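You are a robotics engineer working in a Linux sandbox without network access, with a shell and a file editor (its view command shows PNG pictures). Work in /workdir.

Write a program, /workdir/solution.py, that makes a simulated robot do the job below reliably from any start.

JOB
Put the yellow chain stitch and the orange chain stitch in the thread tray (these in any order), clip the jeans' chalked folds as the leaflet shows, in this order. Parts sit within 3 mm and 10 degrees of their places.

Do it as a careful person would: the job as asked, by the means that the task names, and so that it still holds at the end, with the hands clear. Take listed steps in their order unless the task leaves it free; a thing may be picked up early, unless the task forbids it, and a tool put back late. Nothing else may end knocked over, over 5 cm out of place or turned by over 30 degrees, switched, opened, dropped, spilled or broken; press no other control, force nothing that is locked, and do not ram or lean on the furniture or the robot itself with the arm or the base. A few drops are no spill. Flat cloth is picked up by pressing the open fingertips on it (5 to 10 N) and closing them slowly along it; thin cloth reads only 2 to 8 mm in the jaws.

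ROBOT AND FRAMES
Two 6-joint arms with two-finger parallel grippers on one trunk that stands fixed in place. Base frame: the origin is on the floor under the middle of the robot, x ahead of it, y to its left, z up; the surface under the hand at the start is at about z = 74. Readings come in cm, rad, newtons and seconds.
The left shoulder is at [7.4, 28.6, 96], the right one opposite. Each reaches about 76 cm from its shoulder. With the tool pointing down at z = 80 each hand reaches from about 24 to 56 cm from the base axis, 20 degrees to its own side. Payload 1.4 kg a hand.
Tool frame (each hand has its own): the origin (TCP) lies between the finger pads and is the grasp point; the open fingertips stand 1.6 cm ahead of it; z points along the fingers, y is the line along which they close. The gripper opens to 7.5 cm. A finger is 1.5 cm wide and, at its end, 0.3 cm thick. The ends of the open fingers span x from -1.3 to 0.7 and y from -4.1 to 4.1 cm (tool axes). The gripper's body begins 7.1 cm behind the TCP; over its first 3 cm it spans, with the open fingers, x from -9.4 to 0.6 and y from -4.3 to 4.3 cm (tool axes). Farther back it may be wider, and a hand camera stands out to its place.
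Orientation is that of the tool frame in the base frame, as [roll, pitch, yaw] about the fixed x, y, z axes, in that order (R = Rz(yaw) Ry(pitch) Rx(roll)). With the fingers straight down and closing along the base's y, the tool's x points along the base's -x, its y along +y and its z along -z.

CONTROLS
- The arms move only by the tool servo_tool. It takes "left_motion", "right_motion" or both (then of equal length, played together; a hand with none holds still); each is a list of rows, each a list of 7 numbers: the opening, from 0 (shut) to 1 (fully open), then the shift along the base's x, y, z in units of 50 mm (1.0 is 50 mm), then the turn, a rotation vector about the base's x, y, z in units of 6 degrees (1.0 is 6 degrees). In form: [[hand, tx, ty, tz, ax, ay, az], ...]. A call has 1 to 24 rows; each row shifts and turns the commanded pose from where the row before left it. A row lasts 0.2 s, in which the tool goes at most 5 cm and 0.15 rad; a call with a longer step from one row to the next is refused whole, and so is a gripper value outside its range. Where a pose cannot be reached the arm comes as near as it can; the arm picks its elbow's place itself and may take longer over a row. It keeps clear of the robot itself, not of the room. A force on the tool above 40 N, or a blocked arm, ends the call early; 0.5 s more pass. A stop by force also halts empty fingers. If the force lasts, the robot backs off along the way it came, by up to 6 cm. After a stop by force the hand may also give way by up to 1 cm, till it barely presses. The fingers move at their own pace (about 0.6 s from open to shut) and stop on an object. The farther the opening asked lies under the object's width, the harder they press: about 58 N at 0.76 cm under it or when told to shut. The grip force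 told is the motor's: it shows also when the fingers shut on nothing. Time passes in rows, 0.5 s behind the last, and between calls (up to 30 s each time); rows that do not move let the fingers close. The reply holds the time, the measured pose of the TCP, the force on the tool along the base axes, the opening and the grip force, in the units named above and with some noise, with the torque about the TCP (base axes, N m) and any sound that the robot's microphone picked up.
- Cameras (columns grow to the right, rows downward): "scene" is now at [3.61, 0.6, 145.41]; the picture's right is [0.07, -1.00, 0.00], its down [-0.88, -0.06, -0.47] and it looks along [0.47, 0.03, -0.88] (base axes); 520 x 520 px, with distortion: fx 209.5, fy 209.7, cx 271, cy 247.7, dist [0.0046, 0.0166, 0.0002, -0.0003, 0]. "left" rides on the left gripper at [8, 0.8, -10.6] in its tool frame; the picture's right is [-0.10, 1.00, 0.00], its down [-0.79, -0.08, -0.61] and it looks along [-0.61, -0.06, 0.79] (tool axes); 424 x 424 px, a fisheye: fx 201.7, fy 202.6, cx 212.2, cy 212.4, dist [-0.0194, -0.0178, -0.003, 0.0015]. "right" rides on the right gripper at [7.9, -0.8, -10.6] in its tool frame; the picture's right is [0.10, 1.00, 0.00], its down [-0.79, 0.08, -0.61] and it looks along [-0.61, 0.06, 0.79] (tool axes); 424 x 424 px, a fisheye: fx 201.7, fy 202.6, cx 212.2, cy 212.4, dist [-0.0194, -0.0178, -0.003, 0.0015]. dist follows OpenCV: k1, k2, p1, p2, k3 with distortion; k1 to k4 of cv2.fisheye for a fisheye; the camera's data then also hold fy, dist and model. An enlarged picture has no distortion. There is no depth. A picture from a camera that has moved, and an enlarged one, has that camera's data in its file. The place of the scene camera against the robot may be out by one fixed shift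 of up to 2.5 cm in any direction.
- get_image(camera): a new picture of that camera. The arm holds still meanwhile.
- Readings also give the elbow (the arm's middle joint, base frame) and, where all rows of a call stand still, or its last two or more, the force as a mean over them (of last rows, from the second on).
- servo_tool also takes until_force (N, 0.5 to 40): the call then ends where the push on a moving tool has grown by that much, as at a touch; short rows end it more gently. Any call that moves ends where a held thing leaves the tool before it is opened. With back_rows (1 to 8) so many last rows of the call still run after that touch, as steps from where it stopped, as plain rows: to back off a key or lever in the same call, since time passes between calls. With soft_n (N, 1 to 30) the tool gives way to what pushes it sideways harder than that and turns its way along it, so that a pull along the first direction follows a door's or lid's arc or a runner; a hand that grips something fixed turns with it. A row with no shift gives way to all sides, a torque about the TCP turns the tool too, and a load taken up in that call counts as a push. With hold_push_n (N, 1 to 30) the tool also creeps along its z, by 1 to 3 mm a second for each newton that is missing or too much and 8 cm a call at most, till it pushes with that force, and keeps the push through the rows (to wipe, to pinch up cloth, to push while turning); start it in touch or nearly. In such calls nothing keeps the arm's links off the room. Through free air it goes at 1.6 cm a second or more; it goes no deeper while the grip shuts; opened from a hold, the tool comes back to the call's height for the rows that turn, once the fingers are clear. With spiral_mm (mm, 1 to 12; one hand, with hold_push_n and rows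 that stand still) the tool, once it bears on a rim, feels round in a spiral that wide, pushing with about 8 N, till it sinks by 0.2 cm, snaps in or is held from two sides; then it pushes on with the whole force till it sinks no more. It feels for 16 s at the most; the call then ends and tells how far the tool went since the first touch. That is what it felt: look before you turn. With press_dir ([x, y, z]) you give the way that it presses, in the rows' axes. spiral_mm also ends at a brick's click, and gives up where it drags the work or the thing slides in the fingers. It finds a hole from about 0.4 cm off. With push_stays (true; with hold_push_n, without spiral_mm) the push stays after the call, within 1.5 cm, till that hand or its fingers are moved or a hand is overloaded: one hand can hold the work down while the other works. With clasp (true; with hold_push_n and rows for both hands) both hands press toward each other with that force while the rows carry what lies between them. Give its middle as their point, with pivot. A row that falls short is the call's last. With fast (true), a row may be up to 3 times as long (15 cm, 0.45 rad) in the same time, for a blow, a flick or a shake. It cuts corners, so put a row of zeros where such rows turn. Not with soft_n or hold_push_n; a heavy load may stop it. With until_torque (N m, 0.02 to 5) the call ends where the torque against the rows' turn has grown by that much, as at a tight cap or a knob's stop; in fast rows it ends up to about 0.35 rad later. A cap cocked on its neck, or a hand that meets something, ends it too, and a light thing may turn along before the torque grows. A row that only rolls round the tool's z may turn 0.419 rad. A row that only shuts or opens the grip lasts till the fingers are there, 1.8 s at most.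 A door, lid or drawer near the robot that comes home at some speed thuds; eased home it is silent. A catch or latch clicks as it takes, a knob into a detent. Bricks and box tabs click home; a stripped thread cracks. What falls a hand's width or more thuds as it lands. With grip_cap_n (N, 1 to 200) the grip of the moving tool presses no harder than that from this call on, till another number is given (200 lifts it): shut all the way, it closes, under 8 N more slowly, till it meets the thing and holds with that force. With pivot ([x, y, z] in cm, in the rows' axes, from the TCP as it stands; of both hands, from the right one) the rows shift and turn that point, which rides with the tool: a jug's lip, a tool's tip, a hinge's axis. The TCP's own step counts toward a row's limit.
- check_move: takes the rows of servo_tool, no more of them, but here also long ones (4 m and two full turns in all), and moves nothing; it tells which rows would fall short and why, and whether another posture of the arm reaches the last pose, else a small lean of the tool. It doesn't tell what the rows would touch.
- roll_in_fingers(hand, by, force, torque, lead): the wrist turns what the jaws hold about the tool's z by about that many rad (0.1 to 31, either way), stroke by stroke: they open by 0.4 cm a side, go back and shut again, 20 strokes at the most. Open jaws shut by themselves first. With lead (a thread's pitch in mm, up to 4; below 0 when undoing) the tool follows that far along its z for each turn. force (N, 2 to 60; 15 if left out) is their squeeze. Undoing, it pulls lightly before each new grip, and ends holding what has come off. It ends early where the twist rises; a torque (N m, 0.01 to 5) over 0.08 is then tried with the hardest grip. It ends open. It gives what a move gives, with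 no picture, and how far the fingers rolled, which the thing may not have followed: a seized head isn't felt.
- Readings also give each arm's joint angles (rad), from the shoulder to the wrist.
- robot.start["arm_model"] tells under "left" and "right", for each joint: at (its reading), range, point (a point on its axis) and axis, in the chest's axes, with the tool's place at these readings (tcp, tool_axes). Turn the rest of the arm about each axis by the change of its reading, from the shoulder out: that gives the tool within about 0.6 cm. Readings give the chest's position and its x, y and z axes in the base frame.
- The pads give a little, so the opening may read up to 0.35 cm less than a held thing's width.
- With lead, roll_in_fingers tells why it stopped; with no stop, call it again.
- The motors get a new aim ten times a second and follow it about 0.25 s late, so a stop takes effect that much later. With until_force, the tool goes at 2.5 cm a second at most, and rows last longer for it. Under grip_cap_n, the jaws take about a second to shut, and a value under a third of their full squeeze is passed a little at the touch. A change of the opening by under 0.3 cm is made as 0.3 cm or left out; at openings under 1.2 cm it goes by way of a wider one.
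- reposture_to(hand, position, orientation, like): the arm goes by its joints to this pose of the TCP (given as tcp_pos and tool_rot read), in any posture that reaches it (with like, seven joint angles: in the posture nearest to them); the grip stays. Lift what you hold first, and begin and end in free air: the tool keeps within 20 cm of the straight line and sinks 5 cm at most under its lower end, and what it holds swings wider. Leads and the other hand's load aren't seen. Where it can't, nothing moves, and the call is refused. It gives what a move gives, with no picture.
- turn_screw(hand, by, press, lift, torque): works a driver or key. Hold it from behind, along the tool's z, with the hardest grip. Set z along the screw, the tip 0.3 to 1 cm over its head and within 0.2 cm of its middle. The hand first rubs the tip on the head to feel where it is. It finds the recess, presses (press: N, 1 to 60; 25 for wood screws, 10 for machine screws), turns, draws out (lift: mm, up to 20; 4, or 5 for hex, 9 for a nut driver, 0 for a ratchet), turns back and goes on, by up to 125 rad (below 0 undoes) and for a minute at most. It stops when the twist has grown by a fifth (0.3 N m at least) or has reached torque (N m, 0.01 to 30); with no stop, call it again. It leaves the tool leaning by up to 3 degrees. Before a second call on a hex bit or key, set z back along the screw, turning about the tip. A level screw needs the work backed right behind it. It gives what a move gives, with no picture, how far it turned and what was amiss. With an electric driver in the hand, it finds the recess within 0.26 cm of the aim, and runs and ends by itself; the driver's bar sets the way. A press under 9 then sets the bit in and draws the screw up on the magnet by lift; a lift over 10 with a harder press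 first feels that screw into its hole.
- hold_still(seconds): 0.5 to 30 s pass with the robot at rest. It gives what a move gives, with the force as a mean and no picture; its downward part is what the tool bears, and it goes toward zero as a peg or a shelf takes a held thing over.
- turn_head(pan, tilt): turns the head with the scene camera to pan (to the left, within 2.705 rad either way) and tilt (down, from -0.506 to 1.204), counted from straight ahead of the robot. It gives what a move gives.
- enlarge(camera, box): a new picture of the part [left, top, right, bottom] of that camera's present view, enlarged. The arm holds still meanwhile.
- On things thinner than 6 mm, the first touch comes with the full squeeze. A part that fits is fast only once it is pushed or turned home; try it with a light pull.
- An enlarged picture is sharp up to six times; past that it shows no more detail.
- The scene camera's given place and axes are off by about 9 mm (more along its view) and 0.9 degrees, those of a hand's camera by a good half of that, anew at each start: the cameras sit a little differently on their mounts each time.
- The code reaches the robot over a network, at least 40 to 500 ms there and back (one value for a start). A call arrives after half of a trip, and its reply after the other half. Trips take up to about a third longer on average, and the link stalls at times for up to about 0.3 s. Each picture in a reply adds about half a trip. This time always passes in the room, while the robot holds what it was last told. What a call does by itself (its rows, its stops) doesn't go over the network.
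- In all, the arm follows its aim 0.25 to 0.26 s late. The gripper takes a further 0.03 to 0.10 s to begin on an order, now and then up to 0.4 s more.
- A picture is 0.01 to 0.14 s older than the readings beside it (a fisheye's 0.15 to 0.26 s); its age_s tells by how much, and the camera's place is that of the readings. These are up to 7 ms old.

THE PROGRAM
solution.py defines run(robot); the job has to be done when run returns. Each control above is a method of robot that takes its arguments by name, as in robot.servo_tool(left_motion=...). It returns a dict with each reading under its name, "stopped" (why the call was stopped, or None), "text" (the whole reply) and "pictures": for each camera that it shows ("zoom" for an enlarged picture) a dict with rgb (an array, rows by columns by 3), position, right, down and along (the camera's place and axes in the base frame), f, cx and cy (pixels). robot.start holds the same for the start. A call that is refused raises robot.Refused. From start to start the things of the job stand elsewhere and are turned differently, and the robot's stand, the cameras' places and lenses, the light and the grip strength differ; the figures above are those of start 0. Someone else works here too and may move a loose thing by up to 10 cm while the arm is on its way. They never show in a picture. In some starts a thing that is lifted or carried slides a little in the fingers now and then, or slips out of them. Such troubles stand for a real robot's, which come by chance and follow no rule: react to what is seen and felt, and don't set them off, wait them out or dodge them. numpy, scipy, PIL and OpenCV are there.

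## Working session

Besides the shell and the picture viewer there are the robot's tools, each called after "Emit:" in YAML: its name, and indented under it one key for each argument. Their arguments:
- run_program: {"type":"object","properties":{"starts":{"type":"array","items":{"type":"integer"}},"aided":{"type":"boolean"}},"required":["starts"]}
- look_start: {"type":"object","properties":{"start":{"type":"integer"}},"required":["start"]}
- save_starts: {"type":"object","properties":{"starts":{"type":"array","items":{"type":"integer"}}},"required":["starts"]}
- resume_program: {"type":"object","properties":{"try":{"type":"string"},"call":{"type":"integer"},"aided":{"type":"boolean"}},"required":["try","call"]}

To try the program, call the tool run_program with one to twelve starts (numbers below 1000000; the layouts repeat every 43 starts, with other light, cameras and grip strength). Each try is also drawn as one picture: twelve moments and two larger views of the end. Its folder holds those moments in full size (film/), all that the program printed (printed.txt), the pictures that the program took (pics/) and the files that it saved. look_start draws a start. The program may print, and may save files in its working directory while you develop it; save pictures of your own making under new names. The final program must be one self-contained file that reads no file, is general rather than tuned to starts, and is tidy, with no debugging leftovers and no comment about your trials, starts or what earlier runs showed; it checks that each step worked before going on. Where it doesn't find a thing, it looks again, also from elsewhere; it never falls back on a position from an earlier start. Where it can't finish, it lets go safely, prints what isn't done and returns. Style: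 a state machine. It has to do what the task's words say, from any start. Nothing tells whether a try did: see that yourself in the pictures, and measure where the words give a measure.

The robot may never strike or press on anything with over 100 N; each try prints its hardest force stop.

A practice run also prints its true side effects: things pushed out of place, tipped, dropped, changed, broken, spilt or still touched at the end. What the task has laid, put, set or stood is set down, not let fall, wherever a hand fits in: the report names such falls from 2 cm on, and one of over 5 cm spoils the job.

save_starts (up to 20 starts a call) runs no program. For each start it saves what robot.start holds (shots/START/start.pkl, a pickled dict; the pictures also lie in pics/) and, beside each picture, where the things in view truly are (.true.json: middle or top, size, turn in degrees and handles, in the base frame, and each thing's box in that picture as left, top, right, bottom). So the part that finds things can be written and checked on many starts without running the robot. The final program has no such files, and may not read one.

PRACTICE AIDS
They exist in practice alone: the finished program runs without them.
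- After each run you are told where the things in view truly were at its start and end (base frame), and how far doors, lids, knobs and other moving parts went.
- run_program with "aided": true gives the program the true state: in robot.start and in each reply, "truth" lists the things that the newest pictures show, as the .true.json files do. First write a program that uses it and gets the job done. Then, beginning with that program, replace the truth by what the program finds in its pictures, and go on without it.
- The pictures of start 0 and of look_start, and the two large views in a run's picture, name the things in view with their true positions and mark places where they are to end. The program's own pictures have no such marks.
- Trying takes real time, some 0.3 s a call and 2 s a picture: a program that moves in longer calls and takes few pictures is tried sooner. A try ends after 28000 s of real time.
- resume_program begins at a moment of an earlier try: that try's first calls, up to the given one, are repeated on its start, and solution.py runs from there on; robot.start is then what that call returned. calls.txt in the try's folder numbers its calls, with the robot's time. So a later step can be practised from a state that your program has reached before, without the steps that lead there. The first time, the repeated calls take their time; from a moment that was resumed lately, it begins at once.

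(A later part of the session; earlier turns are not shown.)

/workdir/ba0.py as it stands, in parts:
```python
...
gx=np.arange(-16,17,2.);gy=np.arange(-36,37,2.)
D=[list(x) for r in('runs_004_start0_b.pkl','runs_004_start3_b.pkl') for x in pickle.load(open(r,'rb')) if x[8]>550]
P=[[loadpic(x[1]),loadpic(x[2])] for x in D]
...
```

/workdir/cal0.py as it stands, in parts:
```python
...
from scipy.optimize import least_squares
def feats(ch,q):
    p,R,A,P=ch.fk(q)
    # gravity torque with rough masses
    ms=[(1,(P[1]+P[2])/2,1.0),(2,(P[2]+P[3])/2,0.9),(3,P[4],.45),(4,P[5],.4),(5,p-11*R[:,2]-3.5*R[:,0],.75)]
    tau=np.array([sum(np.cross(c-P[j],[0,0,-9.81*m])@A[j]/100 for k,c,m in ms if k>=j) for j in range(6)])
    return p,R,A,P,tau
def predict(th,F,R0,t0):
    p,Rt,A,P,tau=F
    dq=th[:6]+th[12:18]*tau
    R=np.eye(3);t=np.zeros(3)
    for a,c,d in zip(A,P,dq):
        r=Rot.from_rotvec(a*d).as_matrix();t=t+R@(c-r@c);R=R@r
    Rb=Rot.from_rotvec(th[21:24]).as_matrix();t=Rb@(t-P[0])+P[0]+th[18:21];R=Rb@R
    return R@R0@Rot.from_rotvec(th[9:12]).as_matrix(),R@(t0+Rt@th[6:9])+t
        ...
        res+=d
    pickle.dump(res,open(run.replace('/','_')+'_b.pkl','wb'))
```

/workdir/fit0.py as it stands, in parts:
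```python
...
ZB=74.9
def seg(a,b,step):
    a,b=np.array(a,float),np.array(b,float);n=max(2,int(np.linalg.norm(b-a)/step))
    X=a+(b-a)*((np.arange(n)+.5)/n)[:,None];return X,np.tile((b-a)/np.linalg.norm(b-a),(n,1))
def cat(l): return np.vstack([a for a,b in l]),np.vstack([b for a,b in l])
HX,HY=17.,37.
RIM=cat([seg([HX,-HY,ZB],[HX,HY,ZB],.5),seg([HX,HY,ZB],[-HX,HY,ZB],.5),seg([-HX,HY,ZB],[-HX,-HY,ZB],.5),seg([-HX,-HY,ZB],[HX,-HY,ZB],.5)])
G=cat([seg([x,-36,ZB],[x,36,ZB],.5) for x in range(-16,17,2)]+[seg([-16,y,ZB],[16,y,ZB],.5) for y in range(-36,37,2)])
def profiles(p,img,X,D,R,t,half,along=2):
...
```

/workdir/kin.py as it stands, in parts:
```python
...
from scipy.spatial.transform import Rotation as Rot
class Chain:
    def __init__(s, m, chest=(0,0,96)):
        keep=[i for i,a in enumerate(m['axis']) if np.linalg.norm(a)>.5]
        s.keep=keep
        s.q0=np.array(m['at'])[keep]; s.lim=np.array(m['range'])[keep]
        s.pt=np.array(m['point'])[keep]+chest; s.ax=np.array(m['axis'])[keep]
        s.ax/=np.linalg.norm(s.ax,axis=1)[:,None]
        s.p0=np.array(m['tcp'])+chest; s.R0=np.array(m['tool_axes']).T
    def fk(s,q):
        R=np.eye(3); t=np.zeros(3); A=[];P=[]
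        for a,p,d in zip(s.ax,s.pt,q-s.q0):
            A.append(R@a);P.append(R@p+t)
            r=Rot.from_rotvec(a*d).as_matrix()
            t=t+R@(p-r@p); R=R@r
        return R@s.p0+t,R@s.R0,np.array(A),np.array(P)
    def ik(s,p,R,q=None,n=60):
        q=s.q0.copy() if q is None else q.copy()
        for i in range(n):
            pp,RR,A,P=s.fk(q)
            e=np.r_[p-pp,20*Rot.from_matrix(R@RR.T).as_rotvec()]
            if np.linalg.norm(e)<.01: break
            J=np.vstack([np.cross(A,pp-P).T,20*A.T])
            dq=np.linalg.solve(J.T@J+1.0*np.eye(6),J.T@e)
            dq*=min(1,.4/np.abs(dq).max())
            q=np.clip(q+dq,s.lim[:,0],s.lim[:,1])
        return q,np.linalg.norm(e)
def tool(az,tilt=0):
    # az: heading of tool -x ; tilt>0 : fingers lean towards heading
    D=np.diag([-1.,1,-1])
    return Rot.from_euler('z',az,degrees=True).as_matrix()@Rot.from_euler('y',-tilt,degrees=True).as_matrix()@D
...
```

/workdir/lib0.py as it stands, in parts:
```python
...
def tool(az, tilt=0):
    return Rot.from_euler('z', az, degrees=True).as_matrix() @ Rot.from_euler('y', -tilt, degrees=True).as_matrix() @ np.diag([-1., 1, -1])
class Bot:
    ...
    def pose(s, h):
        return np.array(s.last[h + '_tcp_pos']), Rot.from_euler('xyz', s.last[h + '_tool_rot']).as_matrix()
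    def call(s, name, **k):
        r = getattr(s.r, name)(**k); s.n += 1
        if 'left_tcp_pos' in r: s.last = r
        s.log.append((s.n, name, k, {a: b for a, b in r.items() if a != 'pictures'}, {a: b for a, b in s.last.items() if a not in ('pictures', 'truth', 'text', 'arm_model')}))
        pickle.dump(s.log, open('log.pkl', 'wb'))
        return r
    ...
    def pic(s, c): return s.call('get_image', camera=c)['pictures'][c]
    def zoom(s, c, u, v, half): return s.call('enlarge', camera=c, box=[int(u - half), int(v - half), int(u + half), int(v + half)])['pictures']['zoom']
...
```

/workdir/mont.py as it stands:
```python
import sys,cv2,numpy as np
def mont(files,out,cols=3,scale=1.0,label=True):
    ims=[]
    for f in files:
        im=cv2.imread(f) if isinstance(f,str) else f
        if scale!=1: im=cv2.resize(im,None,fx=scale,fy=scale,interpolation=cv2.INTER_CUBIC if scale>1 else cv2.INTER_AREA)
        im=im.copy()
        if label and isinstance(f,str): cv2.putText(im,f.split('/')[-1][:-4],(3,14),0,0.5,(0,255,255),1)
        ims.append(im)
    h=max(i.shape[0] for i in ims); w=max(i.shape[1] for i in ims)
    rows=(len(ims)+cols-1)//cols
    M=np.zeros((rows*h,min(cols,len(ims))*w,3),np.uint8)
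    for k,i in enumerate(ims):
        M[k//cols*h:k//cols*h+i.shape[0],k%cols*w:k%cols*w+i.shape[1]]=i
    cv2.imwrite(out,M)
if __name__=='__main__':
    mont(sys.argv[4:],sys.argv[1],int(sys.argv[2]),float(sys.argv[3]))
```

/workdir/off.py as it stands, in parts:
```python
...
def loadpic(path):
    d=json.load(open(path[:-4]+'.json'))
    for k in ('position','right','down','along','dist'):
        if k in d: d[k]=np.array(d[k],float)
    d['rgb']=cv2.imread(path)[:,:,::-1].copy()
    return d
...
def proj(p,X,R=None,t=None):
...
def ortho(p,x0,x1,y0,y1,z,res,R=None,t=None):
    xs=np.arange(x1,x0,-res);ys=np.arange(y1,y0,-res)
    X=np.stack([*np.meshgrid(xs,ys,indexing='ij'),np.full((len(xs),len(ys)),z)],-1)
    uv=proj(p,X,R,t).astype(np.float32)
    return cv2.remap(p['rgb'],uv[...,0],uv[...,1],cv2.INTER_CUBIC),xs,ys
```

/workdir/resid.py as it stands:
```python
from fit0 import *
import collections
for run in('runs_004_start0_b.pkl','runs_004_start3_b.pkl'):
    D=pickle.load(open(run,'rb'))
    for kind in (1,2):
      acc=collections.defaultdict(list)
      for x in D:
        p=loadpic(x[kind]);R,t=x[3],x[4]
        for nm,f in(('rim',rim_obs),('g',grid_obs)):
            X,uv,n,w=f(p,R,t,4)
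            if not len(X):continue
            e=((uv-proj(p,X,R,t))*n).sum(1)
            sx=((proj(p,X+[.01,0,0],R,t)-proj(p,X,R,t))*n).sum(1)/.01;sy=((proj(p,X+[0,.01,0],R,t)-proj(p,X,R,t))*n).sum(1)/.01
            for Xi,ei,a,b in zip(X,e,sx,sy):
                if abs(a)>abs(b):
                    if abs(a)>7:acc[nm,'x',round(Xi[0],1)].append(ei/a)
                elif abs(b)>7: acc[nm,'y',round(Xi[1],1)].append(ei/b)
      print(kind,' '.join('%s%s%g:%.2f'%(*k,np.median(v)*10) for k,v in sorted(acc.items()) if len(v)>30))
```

```bash
cd /workdir; python3 - <<'EOF'
import re
s=open('fit0.py').read()
s=s.replace('HX,HY=17.,37.','HX,HY=17.,37.6')
s=s.replace("G=cat([seg([x,-36,ZB],[x,36,ZB],.5) for x in range(-16,17,2)]+[seg([-16,y,ZB],[16,y,ZB],.5) for y in range(-36,37,2)])","G=cat([seg([x,-36,ZB],[x,36,ZB],.5) for x in np.arange(-8,9)*2.005]+[seg([-16,y,ZB],[16,y,ZB],.5) for y in np.arange(-18,19)*2.034])")
open('fit0.py','w').write(s)
EOF
python3 fit0.py >/dev/null; python3 cal0.py | awk '/ q /{print} !/ q |fk/{printf "%s%s",substr($0,1,53),(NR%3?" | ":"\n")}'; python3 resid.py | grep '^2'
```

```text
left q [ 0.7  -0.04  1.35  0.07  2.46 -1.06] eye [-0.03 -0.52 -0.05] [0.11 0.02 0.24] k deg/Nm [-0.    0.05 -0.49  0.42 -0.13 -0.  ] base [-0.43  0.23  0.06] [ 0.04 -0.18 -0.  ]
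/003_left [ 0.02  0.2   0.08 -0.33  0.24 -0.  ] 1293 
/007_left [ 0.01  0.09  0.04 -0.1   0.08  0.04] 1266  | /010_left [ 0.03  0.02 -0.    0.02 -0.06  0.08] 1172  | /014_left [ 0.05 -0.13 -0.    0.08 -0.04  0.05] 491 [
/017_left [ 0.1  -0.36  0.05  0.39 -0.07  0.01] 318 [ | /021_left [-0.1  -0.23 -0.07  0.36  0.    0.1 ] 291 [ | /024_left [ 0.29 -0.11  0.01  0.01  0.23  0.06] 862 [
/028_left [-0.32 -0.03  0.04  0.01 -0.74  0.02] 535 [ | /031_left [-0.27  0.04 -0.01  0.06 -0.28  0.1 ] 853 [ | /035_left [-0.06 -0.04  0.02 -0.06 -0.16 -0.13] 952 [
/038_left [ 0.07  0.03 -0.03 -0.12  0.12 -0.06] 481 [ | /042_left [-0.08  0.08 -0.22  0.12 -0.12 -0.28] 403 [ | /045_left [-0.13 -0.05 -0.04  0.06 -0.04 -0.02] 826 [
/049_left [ 0.06  0.17 -0.01 -0.25 -0.07  0.1 ] 859 [ | /052_left [ 0.01  0.01 -0.03 -0.04  0.04 -0.17] 720 [ | /056_left [ 0.05  0.03  0.03 -0.01  0.15  0.07] 745 [
/059_left [ 0.1   0.18  0.05 -0.2  -0.04  0.11] 774 [ | /063_left [-0.19 -0.21  0.22  0.29 -0.08 -0.04] 1646  | right q [-1.64  1.85  0.71  2.99 -1.65  0.29] eye [0.1  0.22 0.43] [-0.25 -0.4  -0.38] k deg/Nm [ 0.   -0.09 -0.37  0.25 -0.04  0.01] base [ 0.68 -0.48  0.17] [-0.01  0.04 -0.01]
068_right [ 0.09  0.02  0.15 -0.05  0.05 -0.03] 1567  | 071_right [-0.07 -0.14 -0.05 -0.13 -0.21 -0.07] 1203 
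075_right [-0.03  0.04 -0.07  0.17  0.21  0.3 ] 1114  | 078_right [ 0.11  0.18 -0.16  0.15  0.42  0.39] 739 [ | 082_right [ 0.05 -0.17 -0.07 -0.1  -0.2  -0.04] 1493 
086_right [ 0.07  0.04 -0.   -0.05 -0.04  0.17] 1737  | 089_right [ 0.01 -0.07  0.02 -0.02 -0.13 -0.1 ] 1519  | 092_right [-0.02 -0.09  0.02 -0.02 -0.17 -0.08] 1498 
096_right [-0.01 -0.11  0.01  0.01 -0.17 -0.1 ] 1502  | 099_right [-0.06  0.19 -0.   -0.04  0.18  0.22] 1217  | 103_right [ 0.05  0.03  0.   -0.06  0.2  -0.  ] 1083 
106_right [-0.02 -0.01  0.01  0.    0.09 -0.01] 1051  | 109_right [-0.08  0.03  0.    0.02  0.08  0.05] 1048  | 113_right [ 0.21  0.1   0.15 -0.29  0.11  0.06] 1524 
left q [ 0.56 -3.78  0.67 -1.38  0.64  5.56] eye [-0.52  0.23 -0.1 ] [ 0.18 -0.15 -0.53] k deg/Nm [-0.    0.14  0.25  0.31 -0.07 -0.  ] base [-0.62 -0.11 -0.07] [ 0.05 -0.09 -0.  ]
/004_left [ 0.26  0.22  0.44 -0.3   0.12  0.07] 988 [
/007_left [ 0.12 -0.06  0.18 -0.02  0.04  0.01] 1029  | /011_left [ 0.08 -0.07  0.06  0.12  0.02  0.1 ] 983 [ | /014_left [-0.01 -0.33 -0.03  0.08 -0.16  0.  ] 485 [
/018_left [ 0.27  0.05 -0.78 -0.81 -0.04 -0.66] 113 [ | /021_left [-0.63 -0.03 -0.54 -0.08 -1.09  0.55] 119 [ | /025_left [ 0.01  0.14 -0.04 -0.21 -0.08  0.09] 840 [
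/028_left [-0.17 -0.3   0.04  0.32  0.19  0.09] 914 [ | /032_left [-0.09  0.04 -0.14  0.29 -0.1  -0.  ] 710 [ | /035_left [-0.34  0.42  0.13 -0.22  0.04 -0.08] 755 [
/039_left [-0.2   0.48 -0.3  -0.07 -0.22 -0.05] 472 [ | /043_left [ 3.12 -0.69 -0.28  1.7   3.05  2.48] 247 [ | /046_left [-0.45 -0.69 -0.14  0.06 -0.14 -0.13] 840 [
/050_left [-0.43 -0.2  -0.11 -0.44 -0.27  0.03] 665 [ | /053_left [ 0.1   0.22 -0.01 -0.35 -0.16 -0.21] 680 [ | /057_left [ 1.02 -0.04  0.16 -0.11  0.18  0.07] 780 [
/061_left [-0.46 -0.99  0.15 -0.36 -0.37  0.18] 608 [ | /064_left [-0.76  0.53  0.38  0.2  -0.22 -0.04] 1348  | right q [-0.39 -1.84  1.83 -0.87 -0.07 -3.98] eye [ 0.13 -0.27  0.05] [-0.21  0.34  0.16] k deg/Nm [-0.    0.03 -0.08  0.24  0.11 -0.01] base [ 0.02 -0.33  0.06] [ 0.04  0.   -0.  ]
069_right [-0.04 -0.04  0.05  0.02 -0.11 -0.07] 1373  | 073_right [-0.03 -0.04  0.02 -0.07  0.07 -0.09] 1210 
076_right [ 0.    0.11 -0.03  0.05  0.12  0.17] 1022  | 080_right [ 0.08  0.15 -0.11  0.12  0.18  0.19] 709 [ | 083_right [ 0.02 -0.1  -0.05 -0.11 -0.09 -0.06] 1278 
087_right [ 0.   -0.08  0.01  0.02  0.06  0.17] 1404  | 091_right [-0.   -0.04 -0.   -0.04  0.01 -0.04] 1142  | 095_right [ 0.02 -0.01  0.04 -0.02 -0.04 -0.06] 1244 
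098_right [ 0.03 -0.02  0.02 -0.06 -0.04 -0.09] 1234  | 102_right [-0.02  0.08 -0.01 -0.03  0.07  0.13] 1035  | 105_right [ 0.03 -0.03 -0.04 -0.02  0.06 -0.06] 941 [
108_right [-0.06 -0.02  0.02  0.   -0.02 -0.06] 860 [ | 112_right [-0.11  0.05  0.01  0.02  0.    0.04] 871 [ | 115_right [ 0.09  0.02  0.02 -0.11 -0.14  0.1 ] 1202 
2 gx-16:-0.06 gx-14:0.00 gx-12:0.11 gx-10:-0.22 gx-8:-0.09 gx-6:-0.04 gx-4:0.08 gx-2:0.13 gx0:0.26 gx2:-0.05 gx4:-0.00 gx6:0.14 gx8:0.19 gx10:0.33 gx12:0.01 gx14:0.06 gx16:0.14 gy-36.6:-0.29 gy-34.6:-0.03 gy-32.5:0.15 gy-30.5:0.44 gy-28.5:-0.04 gy-26.4:0.17 gy-24.4:-0.36 gy-22.4:-0.09 gy-20.3:0.11 gy-18.3:-0.41 gy-16.3:-0.19 gy-14.2:-0.00 gy14.2:-0.24 gy16.3:-0.01 gy18.3:0.26 gy20.3:-0.23 gy22.4:-0.02 gy24.4:0.36 rimx-17:-0.02 rimx17:0.08 rimy-37.6:0.18 rimy37.6:0.03
2 gx-16:-0.01 gx-14:0.04 gx-12:0.11 gx-10:-0.20 gx-8:-0.09 gx-6:-0.06 gx-4:0.06 gx-2:0.11 gx0:0.24 gx2:-0.07 gx4:-0.02 gx6:0.13 gx8:0.20 gx10:0.31 gx12:0.00 gx14:0.04 gx16:0.14 gy-36.6:-0.22 gy-34.6:0.02 gy-32.5:0.26 gy-30.5:0.47 gy-28.5:-0.02 gy-26.4:0.18 gy-24.4:-0.35 gy-22.4:-0.08 gy-20.3:0.12 gy-18.3:-0.41 gy-16.3:-0.21 gy-14.2:-0.02 gy14.2:-0.02 gy16.3:0.23 gy18.3:-0.17 gy20.3:-0.06 gy22.4:0.11 gy24.4:-0.03 gy36.6:-1.73 rimx-17:-0.03 rimx17:0.03 rimy-37.6:0.17
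```

```bash
cd /workdir; python3 - <<'EOF'
from fit0 import *
from mont import mont
D=pickle.load(open('runs_004_start0_b.pkl','rb'))
ims=[]
for k in (1,2,12):
    x=D[k];p=loadpic(x[2]);R,t=x[3],x[4];print(x[2],t)
    o,xs,ys=ortho(p,-10.5,10.5,-10,18,77.7,.035,R,t);o=o[:,:,::-1].copy()
    for X in range(-10,11,2):
        i=int((10.5-X)/.035);cv2.line(o,(0,i),(8,i),(0,255,255));cv2.putText(o,str(X),(10,i+4),0,.4,(0,255,255))
    for Y in range(-10,18,2):
        j=int((18-Y)/.035);cv2.line(o,(j,0),(j,8),(0,255,255));cv2.putText(o,str(Y),(j-5,22),0,.4,(0,255,255))
    ims.append(o)
mont(ims[:2],'m1.png',2)
# plane sweep for the top's height
for (x0,x1,y0,y1) in((1.6,4,11,13.5),(-4,-1.6,11,13.5),(3,6,6,9.5),(-6,-3,6,9.5),(.8,1.4,6,11),(-1.4,-.8,6,11),(8.5,11,7,13)):
    best=[]
    for z in np.arange(76.5,79,.05):
        a=[cv2.cvtColor(ortho(loadpic(D[k][2]),x0,x1,y0,y1,z,.05,D[k][3],D[k][4])[0],cv2.COLOR_RGB2GRAY).astype(float) for k in(0,1,8,13,16)]
        a=[i-cv2.GaussianBlur(i,(0,0),8) for i in a];c=np.corrcoef([i.ravel() for i in a]);best.append((np.nanmean(c),z))
    print((x0,x1,y0,y1),np.array(max(best)))
EOF
```

```text
runs/004_start0/pics/008_zoom.png [ 0.46 21.8  97.48]
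runs/004_start0/pics/011_zoom.png [ 0.5  19.65 94.49]
runs/004_start0/pics/046_zoom.png [-7.78 18.   91.71]
(1.6, 4, 11, 13.5) [ 0.54 77.85]
(-4, -1.6, 11, 13.5) [ 0.59 77.9 ]
(3, 6, 6, 9.5) [ 0.56 77.85]
(-6, -3, 6, 9.5) [ 0.41 77.85]
(0.8, 1.4, 6, 11) [ 0.32 78.2 ]
(-1.4, -0.8, 6, 11) [ 0.44 77.85]
(8.5, 11, 7, 13) [ 0.3  78.05]
numpy/lib/_function_base_impl.py:3065: RuntimeWarning: invalid value encountered in divide
  c /= stddev[:, None]
numpy/lib/_function_base_impl.py:3066: RuntimeWarning: invalid value encountered in divide
  c /= stddev[None, :]
```

View /workdir/m1.png

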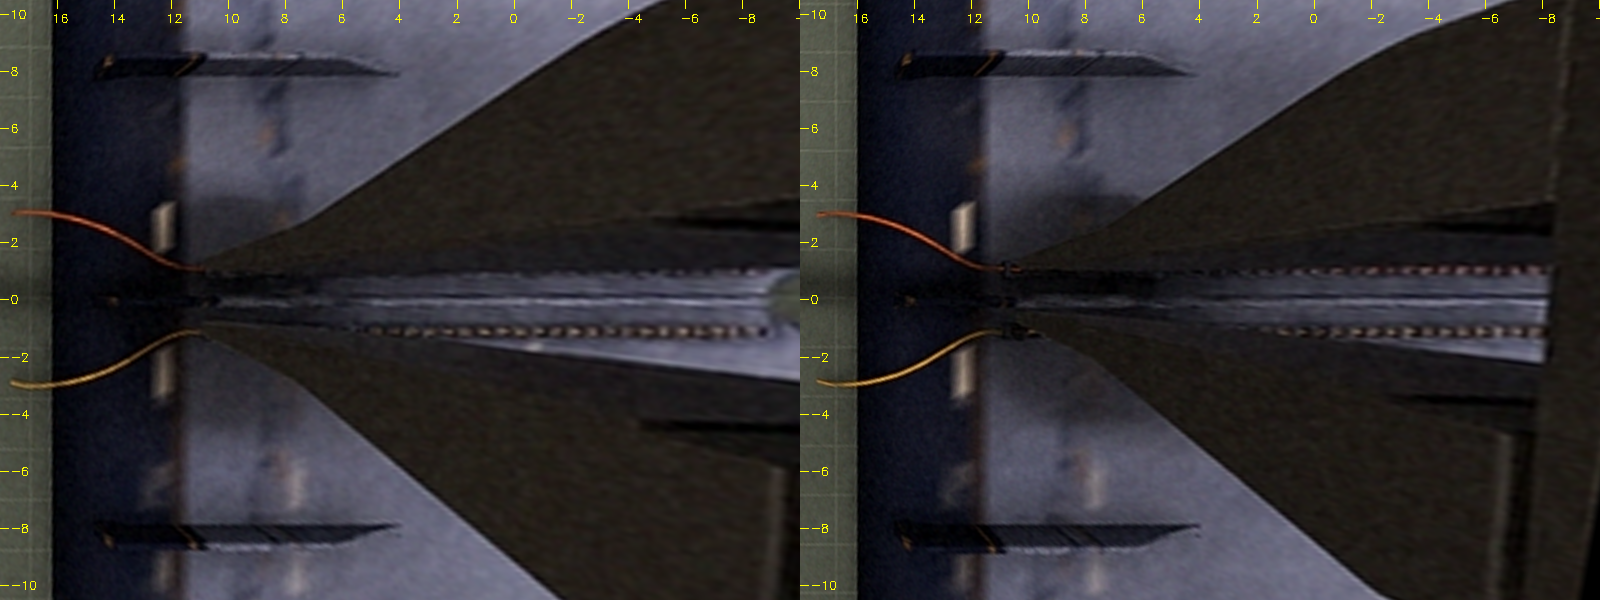

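```bash
cd /workdir; python3 - <<'EOF'
from fit0 import *
D=pickle.load(open('runs_004_start0_b.pkl','rb'))
V=[]
for k in (1,2,6,7,8,9,12,13,14,16):
    x=D[k];p=loadpic(x[2]);L=np.log(p['rgb'].astype(np.float32)+12);c=L[...,0]-L[...,2]
    V.append((p,x[3],x[4],np.clip(cv2.GaussianBlur(c,(0,0),1)-cv2.GaussianBlur(c,(0,0),4),0,.3)))
for sg in(-1,1):
  out=[]
  for y in np.arange(11,17,.5):
    X=np.stack(np.meshgrid(sg*np.arange(.5,4.5,.02),[y],np.arange(74.9,79,.02),indexing='ij'),-1)[:,0]
    s=sum(cv2.remap(c,*np.moveaxis(proj(p,X,R,t).astype(np.float32),-1,0),cv2.INTER_LINEAR) for p,R,t,c in V)
    out.append(np.r_[X.reshape(-1,3)[s.argmax()],s.max()])
  print(np.array(out).T)
EOF
sed -i "s/^    pickle.dump(res/    pickle.dump(TH,open(f'th{s}.pkl','wb'));pickle.dump(res/; s/;res=\[\]/;res=[];TH={}/; s/^        res+=d/        res+=d;TH[h]=th/" cal0.py; python3 cal0.py > /dev/null; python3 -c "
import pickle,numpy as np
print({k:np.round(v,5).tolist() for k,v in pickle.load(open('th0.pkl','rb')).items()})" > th0.txt
python3 - <<'EOF'
s=open('/workdir/kin.py').read()
chain=s[s.index('class Chain'):s.index('def tool')]
c=open('/workdir/cal0.py').read()
fp=c[c.index('def feats'):c.index('SP=np')]
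open('/workdir/lib1.py','w').write(chain+fp+'TH='+open('/workdir/th0.txt').read()+'''
B0=np.array([40.5,6,0])
class True0:
    def __init__(s,b):
        s.b=b; s.ch={h:Chain(b.r.start['arm_model'][h]) for h in TH}
    def at(s,h,q=None):
        ch=s.ch[h];F=feats(ch,np.array(s.b.last[h+'_joint angles'])[ch.keep] if q is None else q);th=np.array(TH[h]);th[6:12]=0
        p,R=s.b.pose(h) if q is None else F[:2]
        R,p=predict(th,F,R,p);return p-B0,R
    def go(s,h,p,R,fix=0,**k):
        ch=s.ch[h];pr,Rr=np.array(p)+B0,R;q=np.array(s.b.last[h+'_joint angles'])[ch.keep]
        for i in range(4):
            q,e=ch.ik(pr,Rr,q);pt,Rt=s.at(h,q);pr=pr+p-pt;Rr=R@Rt.T@Rr
        s.b.cmd[h]=s.b.pose(h) if k.pop('reset',0) else s.b.cmd[h]
        r=s.b.go(h,pr,Rr,**k)
        for i in range(fix):
            pm,Rm=s.b.pose(h);pc,Rc=s.b.cmd[h]
            if np.linalg.norm(pm-pr)<.05:break
            r=s.b.go(h,pc+pr-pm,Rr@Rm.T@Rc,still=1)
        return r
def tr(r,key):
    for t in r.get('truth',[]):
        if key in t['name']: print('   ',{k:(np.round(np.array(v)-B0,1).tolist() if k in('centre','corners') else v) for k,v in t.items() if k not in('box','size')})
''')
EOF
```

```text
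[[-1.02 -1.08 -1.18 -1.42 -1.68 -1.94 -2.26 -2.5  -2.78 -3.02 -3.2  -3.32]
 [11.   11.5  12.   12.5  13.   13.5  14.   14.5  15.   15.5  16.   16.5 ]
 [77.7  77.82 78.04 77.92 77.94 77.92 77.8  77.78 77.34 76.86 76.26 75.62]
 [ 1.85  2.66  2.7   2.7   2.7   2.7   2.7   2.7   2.7   2.7   2.69  2.96]]
[[ 1.12  1.12  1.32  1.4   1.66  1.92  2.22  2.46  2.74  3.1   3.22  3.34]
 [11.   11.5  12.   12.5  13.   13.5  14.   14.5  15.   15.5  16.   16.5 ]
 [77.78 77.78 77.76 77.94 78.   77.94 77.86 77.9  77.48 76.82 76.4  75.78]
 [ 1.84  1.79  2.47  2.7   2.7   2.7   3.    3.    3.    2.99  2.97  2.9 ]]
```

```bash
cd /workdir; cat > body.py <<'EOF'
def run(robot):
    b = Bot(robot); T = True0(b)
    R = tool(-90, 20); P = np.array([-3.15, 15.9, 76.4]) - .9 * R[:, 2]
    T.go('left', P + [0, 2, 8], R, g=.3)
    T.go('left', P + [0, .7, 2], R, fix=2); b.zoom('left', 212, 190, 50)
    T.go('left', P, R, fix=2, step=.5); b.zoom('left', 212, 190, 50)
    b.go('left', g=0, still=4); tr(b.call('enlarge', camera='left', box=[162, 140, 262, 240]), 'yellow')
    for y in (18, 22, 28, 34, 40):
        T.go('left', [-1.5, y, 80.5], R, step=.8)
        tr(b.call('enlarge', camera='scene', box=[130, 190, 270, 310]), 'yellow')
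    T.go('left', [-8, 30, 104], tool(-30, 30), step=2)
    tr(b.call('enlarge', camera='scene', box=[60, 130, 270, 340]), 'yellow')
    tr(b.call('get_image', camera='right'), 'yellow')
EOF
cat lib0.py lib1.py body.py > solution.py
```

```text
(no output)
```

Emit:
run_program:
  starts: [0]
  aided: true

```text
start 0: the program ran to its end; ended at 32 s after 24 calls; force stops 0; side effects: ti yellow is still touched; picture: runs/006_start0/film.png
truly, at the start (base frame, cm): yellow chain stitch middle [39.1, 11.1, 77.5]; tray top [40.5, 36.0, 75.3], turned 0.0 degrees; orange chain stitch middle [41.9, 11.1, 77.5]; red fold clip middle [30.5, -19.0, 77.2], turned 0.0 degrees; red fold clip middle [35.5, -19.0, 77.2], turned 0.0 degrees; red fold clip middle [40.5, -19.0, 77.2], turned 0.0 degrees; red fold clip middle [45.5, -19.0, 77.2], turned 0.0 degrees; red fold clip middle [50.5, -19.0, 77.2], turned 0.0 degrees; green dart clip middle [36.1, -32.9, 74.6], turned 22.0 degrees; green dart clip middle [27.4, -29.3, 76.7], turned 57.0 degrees; green dart clip middle [37.9, -23.7, 76.7], turned -175.0 degrees; green dart clip middle [39.3, -34.8, 75.8], turned -157.0 degrees; jeans on the padded form middle [40.5, 4.5, 77.2], turned -90.0 degrees; unpicking board middle [40.5, 6.0, 75.0], turned -90.0 degrees; thread tray middle [40.5, 36.0, 76.0], turned 0.0 degrees
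truly, at the end (base frame, cm): yellow chain stitch middle [35.4, 34.3, 95.4]; tray top [40.5, 36.0, 75.3], turned 0.0 degrees; orange chain stitch middle [41.9, 11.1, 77.5]; red fold clip middle [30.5, -19.0, 77.2], turned 0.0 degrees; red fold clip middle [35.5, -19.0, 77.2], turned 0.0 degrees; red fold clip middle [40.5, -19.0, 77.2], turned 0.0 degrees; red fold clip middle [45.5, -19.0, 77.2], turned 0.0 degrees; red fold clip middle [50.5, -19.0, 77.2], turned 0.0 degrees; green dart clip middle [36.1, -32.9, 74.6], turned 22.0 degrees; green dart clip middle [27.4, -29.3, 76.7], turned 57.0 degrees; green dart clip middle [37.9, -23.7, 76.7], turned -175.0 degrees; green dart clip middle [39.3, -34.8, 75.8], turned -157.0 degrees; thread tray middle [40.5, 36.0, 76.0], turned 0.0 degrees; jeans on the padded form middle [40.5, 4.5, 77.2], turned -90.0 degrees; unpicking board middle [40.5, 6.0, 75.0], turned -90.0 degrees
23 -0.05] F [-2.3, 0.8, 2.7] w 2.27 0.1 None []
7 t10.3 left at [37.43 21.88 77.15] err [0.13 0.33 0.11] [ 0.41 -0.25  0.05] F [-0.9, 1.1, 0.9] w 2.27 0.0 None []
8 t11.5 left at [37.32 21.85 77.15] err [0.03 0.5  0.07] [ 0.81 -0.2   0.3 ] F [-0.6, 0.9, 0.3] w 2.27 0.0 None []
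10 t13.9 left at [37.52 21.85 77.11] err [0.23 0.5  0.03] [ 0.72 -0.74  0.  ] F [0.4, 1.4, 0.0] w 0.0 46.0 None []
    {'name': 'yellow chain stitch', 'centre': [-1.4, 5.3, 77.6], 'corners': [[-2.6, 16.6, 75.0], [-1.1, -7.5, 77.8], [-1.1, -7.5, 77.8], [-2.6, 16.6, 75.0]], 'top_z': 78.0}
12 t16.4 left at [38.79 23.67 80.11] err [-0.16  0.18 -0.24] [0.27 0.34 0.04] F [-0.5, -0.7, -0.8] w 0.0 46.1 None []
    {'name': 'yellow chain stitch', 'centre': [-1.2, 7.1, 78.4], 'corners': [[-1.5, 18.2, 77.9], [-1.1, -5.6, 77.8], [-1.1, -5.6, 77.8], [-1.5, 18.2, 77.9]], 'top_z': 80.9}
14 t18.6 left at [38.96 27.64 80.22] err [-0.03  0.2  -0.14] [ 0.34  0.2  -0.07] F [2.5, -0.4, 0.3] w 0.0 45.3 None []
    {'name': 'yellow chain stitch', 'centre': [-1.1, 10.9, 78.5], 'corners': [[-1.3, 22.2, 78.1], [-1.1, -1.8, 77.8], [-1.1, -1.8, 77.8], [-1.3, 22.2, 78.1]], 'top_z': 81.0}
16 t21.4 left at [39.09 33.48 80.43] err [0.02 0.09 0.06] [ 0.18  0.19 -0.29] F [-1.3, -1.3, 0.4] w 0.0 46.3 None []
    {'name': 'yellow chain stitch', 'centre': [-1.0, 16.8, 78.6], 'corners': [[-1.2, 28.0, 78.3], [-1.1, 4.2, 77.8], [-1.1, 4.2, 77.8], [-1.2, 28.0, 78.3]], 'top_z': 81.2}
18 t24.3 left at [39.11 39.38 80.45] err [-0.01  0.01  0.06] [-0.09 -0.14 -0.04] F [0.5, -0.1, -2.0] w 0.0 45.9 None []
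    {'name': 'yellow chain stitch', 'centre': [-0.9, 23.3, 77.7], 'corners': [[-1.1, 33.8, 78.3], [-1.0, 12.6, 79.2], [-1.0, 12.6, 79.2], [-1.1, 33.8, 78.3]], 'top_z': 81.2}
20 t27.3 left at [39.44 45.14 80.48] err [ 0.21 -0.23  0.08] [0.3  0.07 0.36] F [2.2, 0.8, -0.4] w 0.0 46.3 None []
    {'name': 'yellow chain stitch', 'centre': [-0.7, 28.7, 77.7], 'corners': [[-0.7, 39.5, 78.3], [-1.0, 16.6, 75.0], [-1.0, 16.6, 75.0], [-0.7, 39.5, 78.3]], 'top_z': 81.2}
22 t31.1 left at [ 32.78  35.32 103.3 ] err [ 0.05  0.08 -0.08] [ 0.05  0.32 -0.1 ] F [0.1, 2.1, -0.1] w 0.0 46.1 None []
    {'name': 'yellow chain stitch', 'centre': [-5.0, 27.9, 95.4], 'corners': [[-8.1, 29.8, 101.0], [-4.4, 26.9, 83.2], [-4.4, 27.2, 88.4], [-8.1, 29.8, 101.0]], 'top_z': 104.4}
    {'name': 'yellow chain stitch', 'centre': [-5.5, 29.2, 95.4], 'corners': [[-8.1, 29.8, 101.0], [-7.8, 29.5, 101.7], [-4.9, 28.6, 101.1], [-5.3, 30.6, 83.2]], 'top_z': 104.4}
```

```bash
cd /workdir; R=$(ls -d runs/* | tail -1); cut -c1-230 $R/printed.txt; python3 mont.py m1.png 5 0.75 $R/pics/*zoom.png
```

```text
1 t3.1 left at [37.13 23.79 84.98] err [-0.06  0.09  0.01] [-0.04  0.03  0.17] F [-3.2, -1.3, -0.3] w 2.27 0.1 None []
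2 t4.4 left at [37.53 22.43 79.28] err [0.19 0.04 0.15] [-0.23 -0.32  0.16] F [2.8, 0.1, -0.8] w 2.27 0.1 None []
3 t5.6 left at [37.24 22.38 79.03] err [0.09 0.04 0.04] [-0.02 -0.15  0.08] F [-1.0, 0.5, 0.5] w 2.27 0.0 None []
4 t6.8 left at [37.23 22.41 79.04] err [-0.02  0.06 -0.05] [0.19 0.02 0.1 ] F [-0.2, 0.9, -0.3] w 2.27 0.1 None []
6 t9.1 left at [37.52 21.81 77.34] err [0.11 0.13 0.15] [ 0.12 -0.23 -0.05] F [-2.3, 0.8, 2.7] w 2.27 0.1 None []
7 t10.3 left at [37.43 21.88 77.15] err [0.13 0.33 0.11] [ 0.41 -0.25  0.05] F [-0.9, 1.1, 0.9] w 2.27 0.0 None []
8 t11.5 left at [37.32 21.85 77.15] err [0.03 0.5  0.07] [ 0.81 -0.2   0.3 ] F [-0.6, 0.9, 0.3] w 2.27 0.0 None []
10 t13.9 left at [37.52 21.85 77.11] err [0.23 0.5  0.03] [ 0.72 -0.74  0.  ] F [0.4, 1.4, 0.0] w 0.0 46.0 None []
    {'name': 'yellow chain stitch', 'centre': [-1.4, 5.3, 77.6], 'corners': [[-2.6, 16.6, 75.0], [-1.1, -7.5, 77.8], [-1.1, -7.5, 77.8], [-2.6, 16.6, 75.0]], 'top_z': 78.0}
12 t16.4 left at [38.79 23.67 80.11] err [-0.16  0.18 -0.24] [0.27 0.34 0.04] F [-0.5, -0.7, -0.8] w 0.0 46.1 None []
    {'name': 'yellow chain stitch', 'centre': [-1.2, 7.1, 78.4], 'corners': [[-1.5, 18.2, 77.9], [-1.1, -5.6, 77.8], [-1.1, -5.6, 77.8], [-1.5, 18.2, 77.9]], 'top_z': 80.9}
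14 t18.6 left at [38.96 27.64 80.22] err [-0.03  0.2  -0.14] [ 0.34  0.2  -0.07] F [2.5, -0.4, 0.3] w 0.0 45.3 None []
    {'name': 'yellow chain stitch', 'centre': [-1.1, 10.9, 78.5], 'corners': [[-1.3, 22.2, 78.1], [-1.1, -1.8, 77.8], [-1.1, -1.8, 77.8], [-1.3, 22.2, 78.1]], 'top_z': 81.0}
16 t21.4 left at [39.09 33.48 80.43] err [0.02 0.09 0.06] [ 0.18  0.19 -0.29] F [-1.3, -1.3, 0.4] w 0.0 46.3 None []
    {'name': 'yellow chain stitch', 'centre': [-1.0, 16.8, 78.6], 'corners': [[-1.2, 28.0, 78.3], [-1.1, 4.2, 77.8], [-1.1, 4.2, 77.8], [-1.2, 28.0, 78.3]], 'top_z': 81.2}
18 t24.3 left at [39.11 39.38 80.45] err [-0.01  0.01  0.06] [-0.09 -0.14 -0.04] F [0.5, -0.1, -2.0] w 0.0 45.9 None []
    {'name': 'yellow chain stitch', 'centre': [-0.9, 23.3, 77.7], 'corners': [[-1.1, 33.8, 78.3], [-1.0, 12.6, 79.2], [-1.0, 12.6, 79.2], [-1.1, 33.8, 78.3]], 'top_z': 81.2}
20 t27.3 left at [39.44 45.14 80.48] err [ 0.21 -0.23  0.08] [0.3  0.07 0.36] F [2.2, 0.8, -0.4] w 0.0 46.3 None []
    {'name': 'yellow chain stitch', 'centre': [-0.7, 28.7, 77.7], 'corners': [[-0.7, 39.5, 78.3], [-1.0, 16.6, 75.0], [-1.0, 16.6, 75.0], [-0.7, 39.5, 78.3]], 'top_z': 81.2}
22 t31.1 left at [ 32.78  35.32 103.3 ] err [ 0.05  0.08 -0.08] [ 0.05  0.32 -0.1 ] F [0.1, 2.1, -0.1] w 0.0 46.1 None []
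    {'name': 'yellow chain stitch', 'centre': [-5.0, 27.9, 95.4], 'corners': [[-8.1, 29.8, 101.0], [-4.4, 26.9, 83.2], [-4.4, 27.2, 88.4], [-8.1, 29.8, 101.0]], 'top_z': 104.4}
    {'name': 'yellow chain stitch', 'centre': [-5.5, 29.2, 95.4], 'corners': [[-8.1, 29.8, 101.0], [-7.8, 29.5, 101.7], [-4.9, 28.6, 101.1], [-5.3, 30.6, 83.2]], 'top_z': 104.4}
```

View /workdir/m1.png

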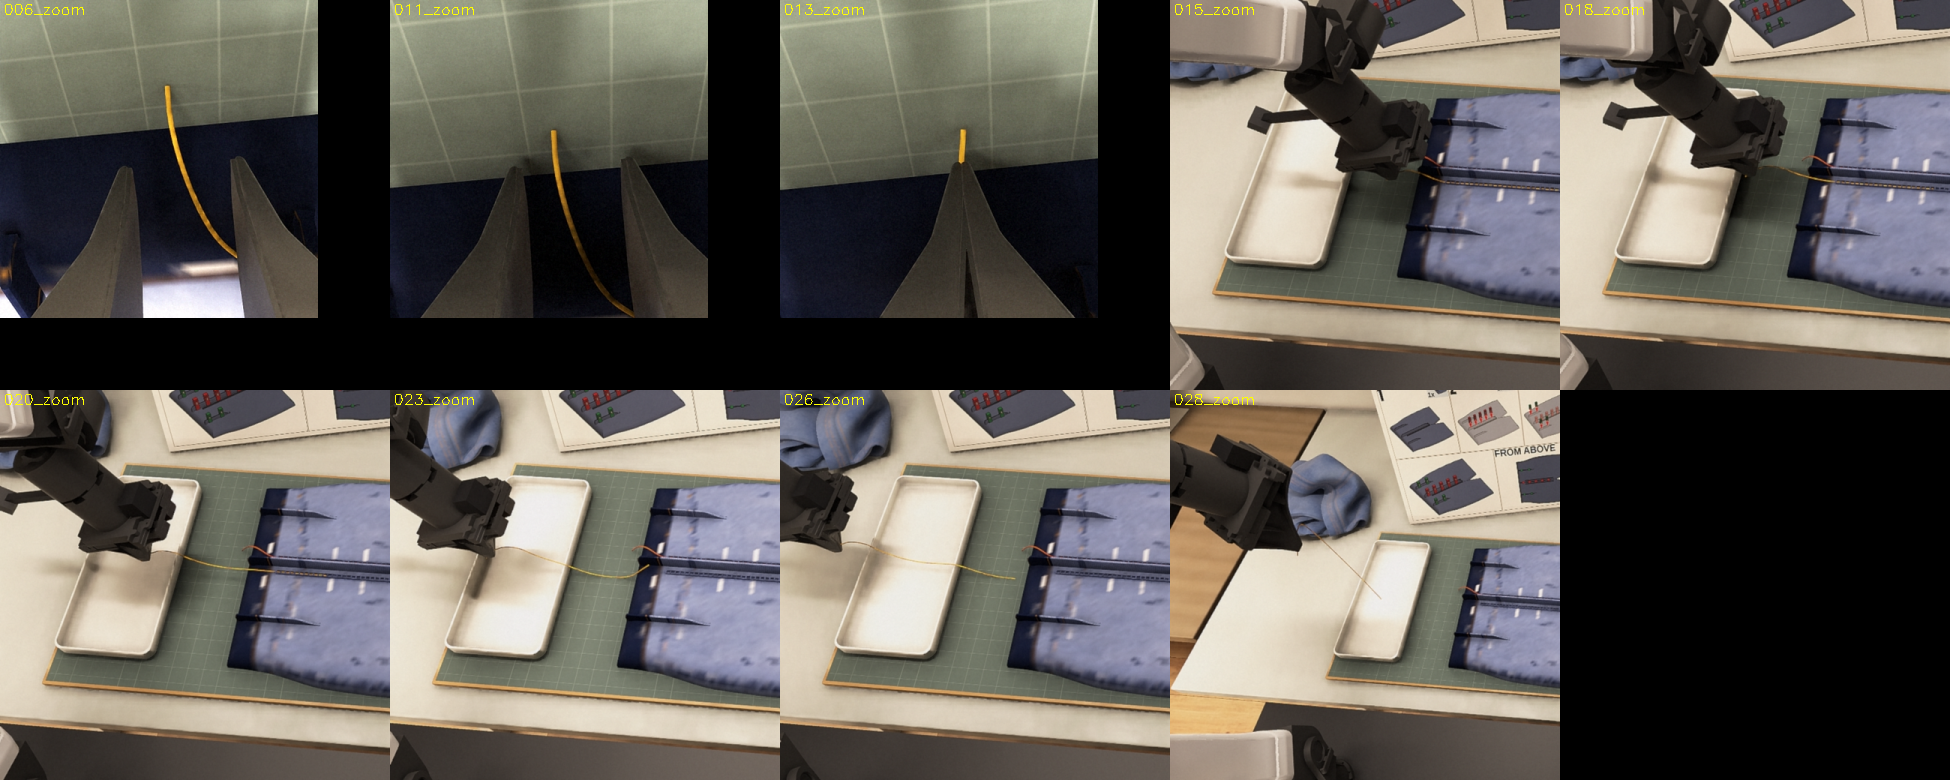

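```bash
cd /workdir; cat > body.py <<'EOF'
def run(robot):
    robot.start['arm_model'] = AM
    b = Bot(robot); T = True0(b); b.grip['left'] = 0
    def see():
        tr(b.call('enlarge', camera='scene', box=[90, 170, 240, 320]), 'yellow')
    T.go('left', [6, 31, 101], tool(0, 30), step=1, still=8); see()
    T.go('left', [6.5, 31.5, 96], tool(0, 30), step=1); see()
    T.go('left', [2, 30, 88], tool(0, 30), step=1); see()
    T.go('left', [-4, 28.5, 81], tool(0, 25), step=1); see()
    T.go('left', [-9, 27.5, 77.6], tool(0, 20), step=1); see()
    b.go('left', g=.3, still=4); see()
    T.go('left', [-6, 29, 90], tool(0, 10), step=2); see(); b.pic('left'); b.zoom('left', 212, 180, 115)
EOF
python3 -c "
import pickle
print('AM=',pickle.load(open('shots/0/start.pkl','rb'))['arm_model'])" > am.py
cat lib0.py lib1.py am.py body.py > solution.py
```

```text
(no output)
```

Emit:
resume_program:
  try: "006_start0"
  call: 22
  aided: true

```text
start 0: the program ran to its end; ended at 54 s after 16 calls; force stops 0; side effects: none; picture: runs/007_start0/film.png
truly, at the start (base frame, cm): yellow chain stitch middle [39.1, 11.1, 77.5]; tray top [40.5, 36.0, 75.3], turned 0.0 degrees; orange chain stitch middle [41.9, 11.1, 77.5]; red fold clip middle [30.5, -19.0, 77.2], turned 0.0 degrees; red fold clip middle [35.5, -19.0, 77.2], turned 0.0 degrees; red fold clip middle [40.5, -19.0, 77.2], turned 0.0 degrees; red fold clip middle [45.5, -19.0, 77.2], turned 0.0 degrees; red fold clip middle [50.5, -19.0, 77.2], turned 0.0 degrees; green dart clip middle [36.1, -32.9, 74.6], turned 22.0 degrees; green dart clip middle [27.4, -29.3, 76.7], turned 57.0 degrees; green dart clip middle [37.9, -23.7, 76.7], turned -175.0 degrees; green dart clip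 middle [39.3, -34.8, 75.8], turned -157.0 degrees; jeans on the padded form middle [40.5, 4.5, 77.2], turned -90.0 degrees; unpicking board middle [40.5, 6.0, 75.0], turned -90.0 degrees; thread tray middle [40.5, 36.0, 76.0], turned 0.0 degrees
truly, at the end (base frame, cm): yellow chain stitch middle [39.3, 35.3, 75.4]; tray top [40.5, 36.0, 75.3], turned 0.0 degrees; orange chain stitch middle [41.9, 11.1, 77.5]; red fold clip middle [30.5, -19.0, 77.2], turned 0.0 degrees; red fold clip middle [35.5, -19.0, 77.2], turned 0.0 degrees; red fold clip middle [40.5, -19.0, 77.2], turned 0.0 degrees; red fold clip middle [45.5, -19.0, 77.2], turned 0.0 degrees; red fold clip middle [50.5, -19.0, 77.2], turned 0.0 degrees; green dart clip middle [36.1, -32.9, 74.6], turned 22.0 degrees; green dart clip middle [27.4, -29.3, 76.7], turned 57.0 degrees; green dart clip middle [37.9, -23.7, 76.7], turned -175.0 degrees; green dart clip middle [39.3, -34.8, 75.8], turned -157.0 degrees; thread tray middle [40.5, 36.0, 76.0], turned 0.0 degrees; unpicking board middle [40.5, 6.0, 75.0], turned -90.0 degrees; jeans on the padded form middle [40.5, 4.5, 77.2], turned -90.0 degrees; small blue jeans middle [64.9, 58.4, 77.0], its own corners (two of the hem, then the upper outer ends) [[64.2, 59.5, 74.2], [56.6, 58.7, 74.6], [54.6, 53.0, 75.6], [64.3, 64.3, 80.1]], the middle of its top edge [65.2, 57.1, 77.6], 22% lying open
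1 t36.5 left at [ 46.42  36.33 100.4 ] err [-0.15 -0.08  0.13] [ 0.14 -0.09 -0.08] F [-1.8, 0.2, -1.3] w 0.0 45.8 None []
    {'name': 'yellow chain stitch', 'centre': [8.5, 30.7, 92.6], 'corners': [[5.5, 30.5, 98.2], [5.5, 30.5, 98.2], [8.9, 30.5, 80.3], [8.9, 31.1, 99.2]], 'top_z': 101.6}
3 t39.0 left at [47.04 36.79 95.65] err [ 0.08 -0.1   0.37] [ 0.3  -0.44  0.23] F [0.6, -0.6, 1.9] w 0.0 45.9 None []
    {'name': 'yellow chain stitch', 'centre': [9.2, 31.0, 87.9], 'corners': [[6.2, 30.8, 93.5], [6.2, 30.8, 93.5], [9.7, 30.9, 75.6], [9.6, 31.3, 94.5]], 'top_z': 96.9}
5 t42.2 left at [42.31 35.28 87.4 ] err [-0.1  -0.05 -0.03] [-0.01  0.27 -0.02] F [2.6, 0.0, 0.1] w 0.0 45.7 None []
    {'name': 'yellow chain stitch', 'centre': [4.4, 29.8, 81.0], 'corners': [[1.5, 29.5, 85.3], [1.5, 29.5, 85.3], [10.3, 31.2, 75.4], [10.3, 31.2, 75.4]], 'top_z': 88.6}
7 t45.5 left at [36.72 33.8  80.99] err [0.13 0.   0.28] [-0.01 -0.25 -0.22] F [0.1, 0.0, 2.5] w 0.0 45.9 None []
    {'name': 'yellow chain stitch', 'centre': [1.0, 29.6, 77.5], 'corners': [[-2.7, 31.3, 77.0], [-4.2, 28.0, 78.9], [10.3, 31.2, 75.4], [10.3, 31.2, 75.4]], 'top_z': 82.1}
9 t47.9 left at [31.82 32.74 77.64] err [ 0.   -0.03  0.18] [-0.15 -0.19 -0.21] F [3.7, 2.7, -1.7] w 0.0 46.1 None []
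    {'name': 'yellow chain stitch', 'centre': [-0.9, 29.3, 76.0], 'corners': [[-9.3, 27.0, 75.6], [-9.3, 27.0, 75.6], [10.3, 31.2, 75.4], [10.3, 31.2, 75.4]], 'top_z': 78.5}
11 t50.4 left at [31.72 32.76 77.58] err [-0.1  -0.01  0.12] [-0.15 -0.19 -0.09] F [0.4, 0.5, -0.5] w 2.2 0.1 None []
    {'name': 'yellow chain stitch', 'centre': [-1.2, 29.3, 75.4], 'corners': [[-7.5, 30.0, 75.4], [-10.1, 24.4, 75.4], [10.3, 31.2, 75.4], [10.3, 31.2, 75.4]], 'top_z': 75.4}
13 t53.0 left at [34.45 34.13 89.64] err [-0.   -0.12  0.14] [-0.13 -0.55  0.26] F [-0.8, -0.7, -1.2] w 2.2 0.0 None []
    {'name': 'yellow chain stitch', 'centre': [-1.2, 29.3, 75.4], 'corners': [[-7.5, 30.0, 75.4], [-10.1, 24.4, 75.4], [10.3, 31.2, 75.4], [10.3, 31.2, 75.4]], 'top_z': 75.4}
```

```bash
cd /workdir; R=$(ls -d runs/* | tail -1); python3 mont.py m1.png 4 0.75 $(ls $R/pics/*zoom.png | tail -8)
```

```text
(no output)
```

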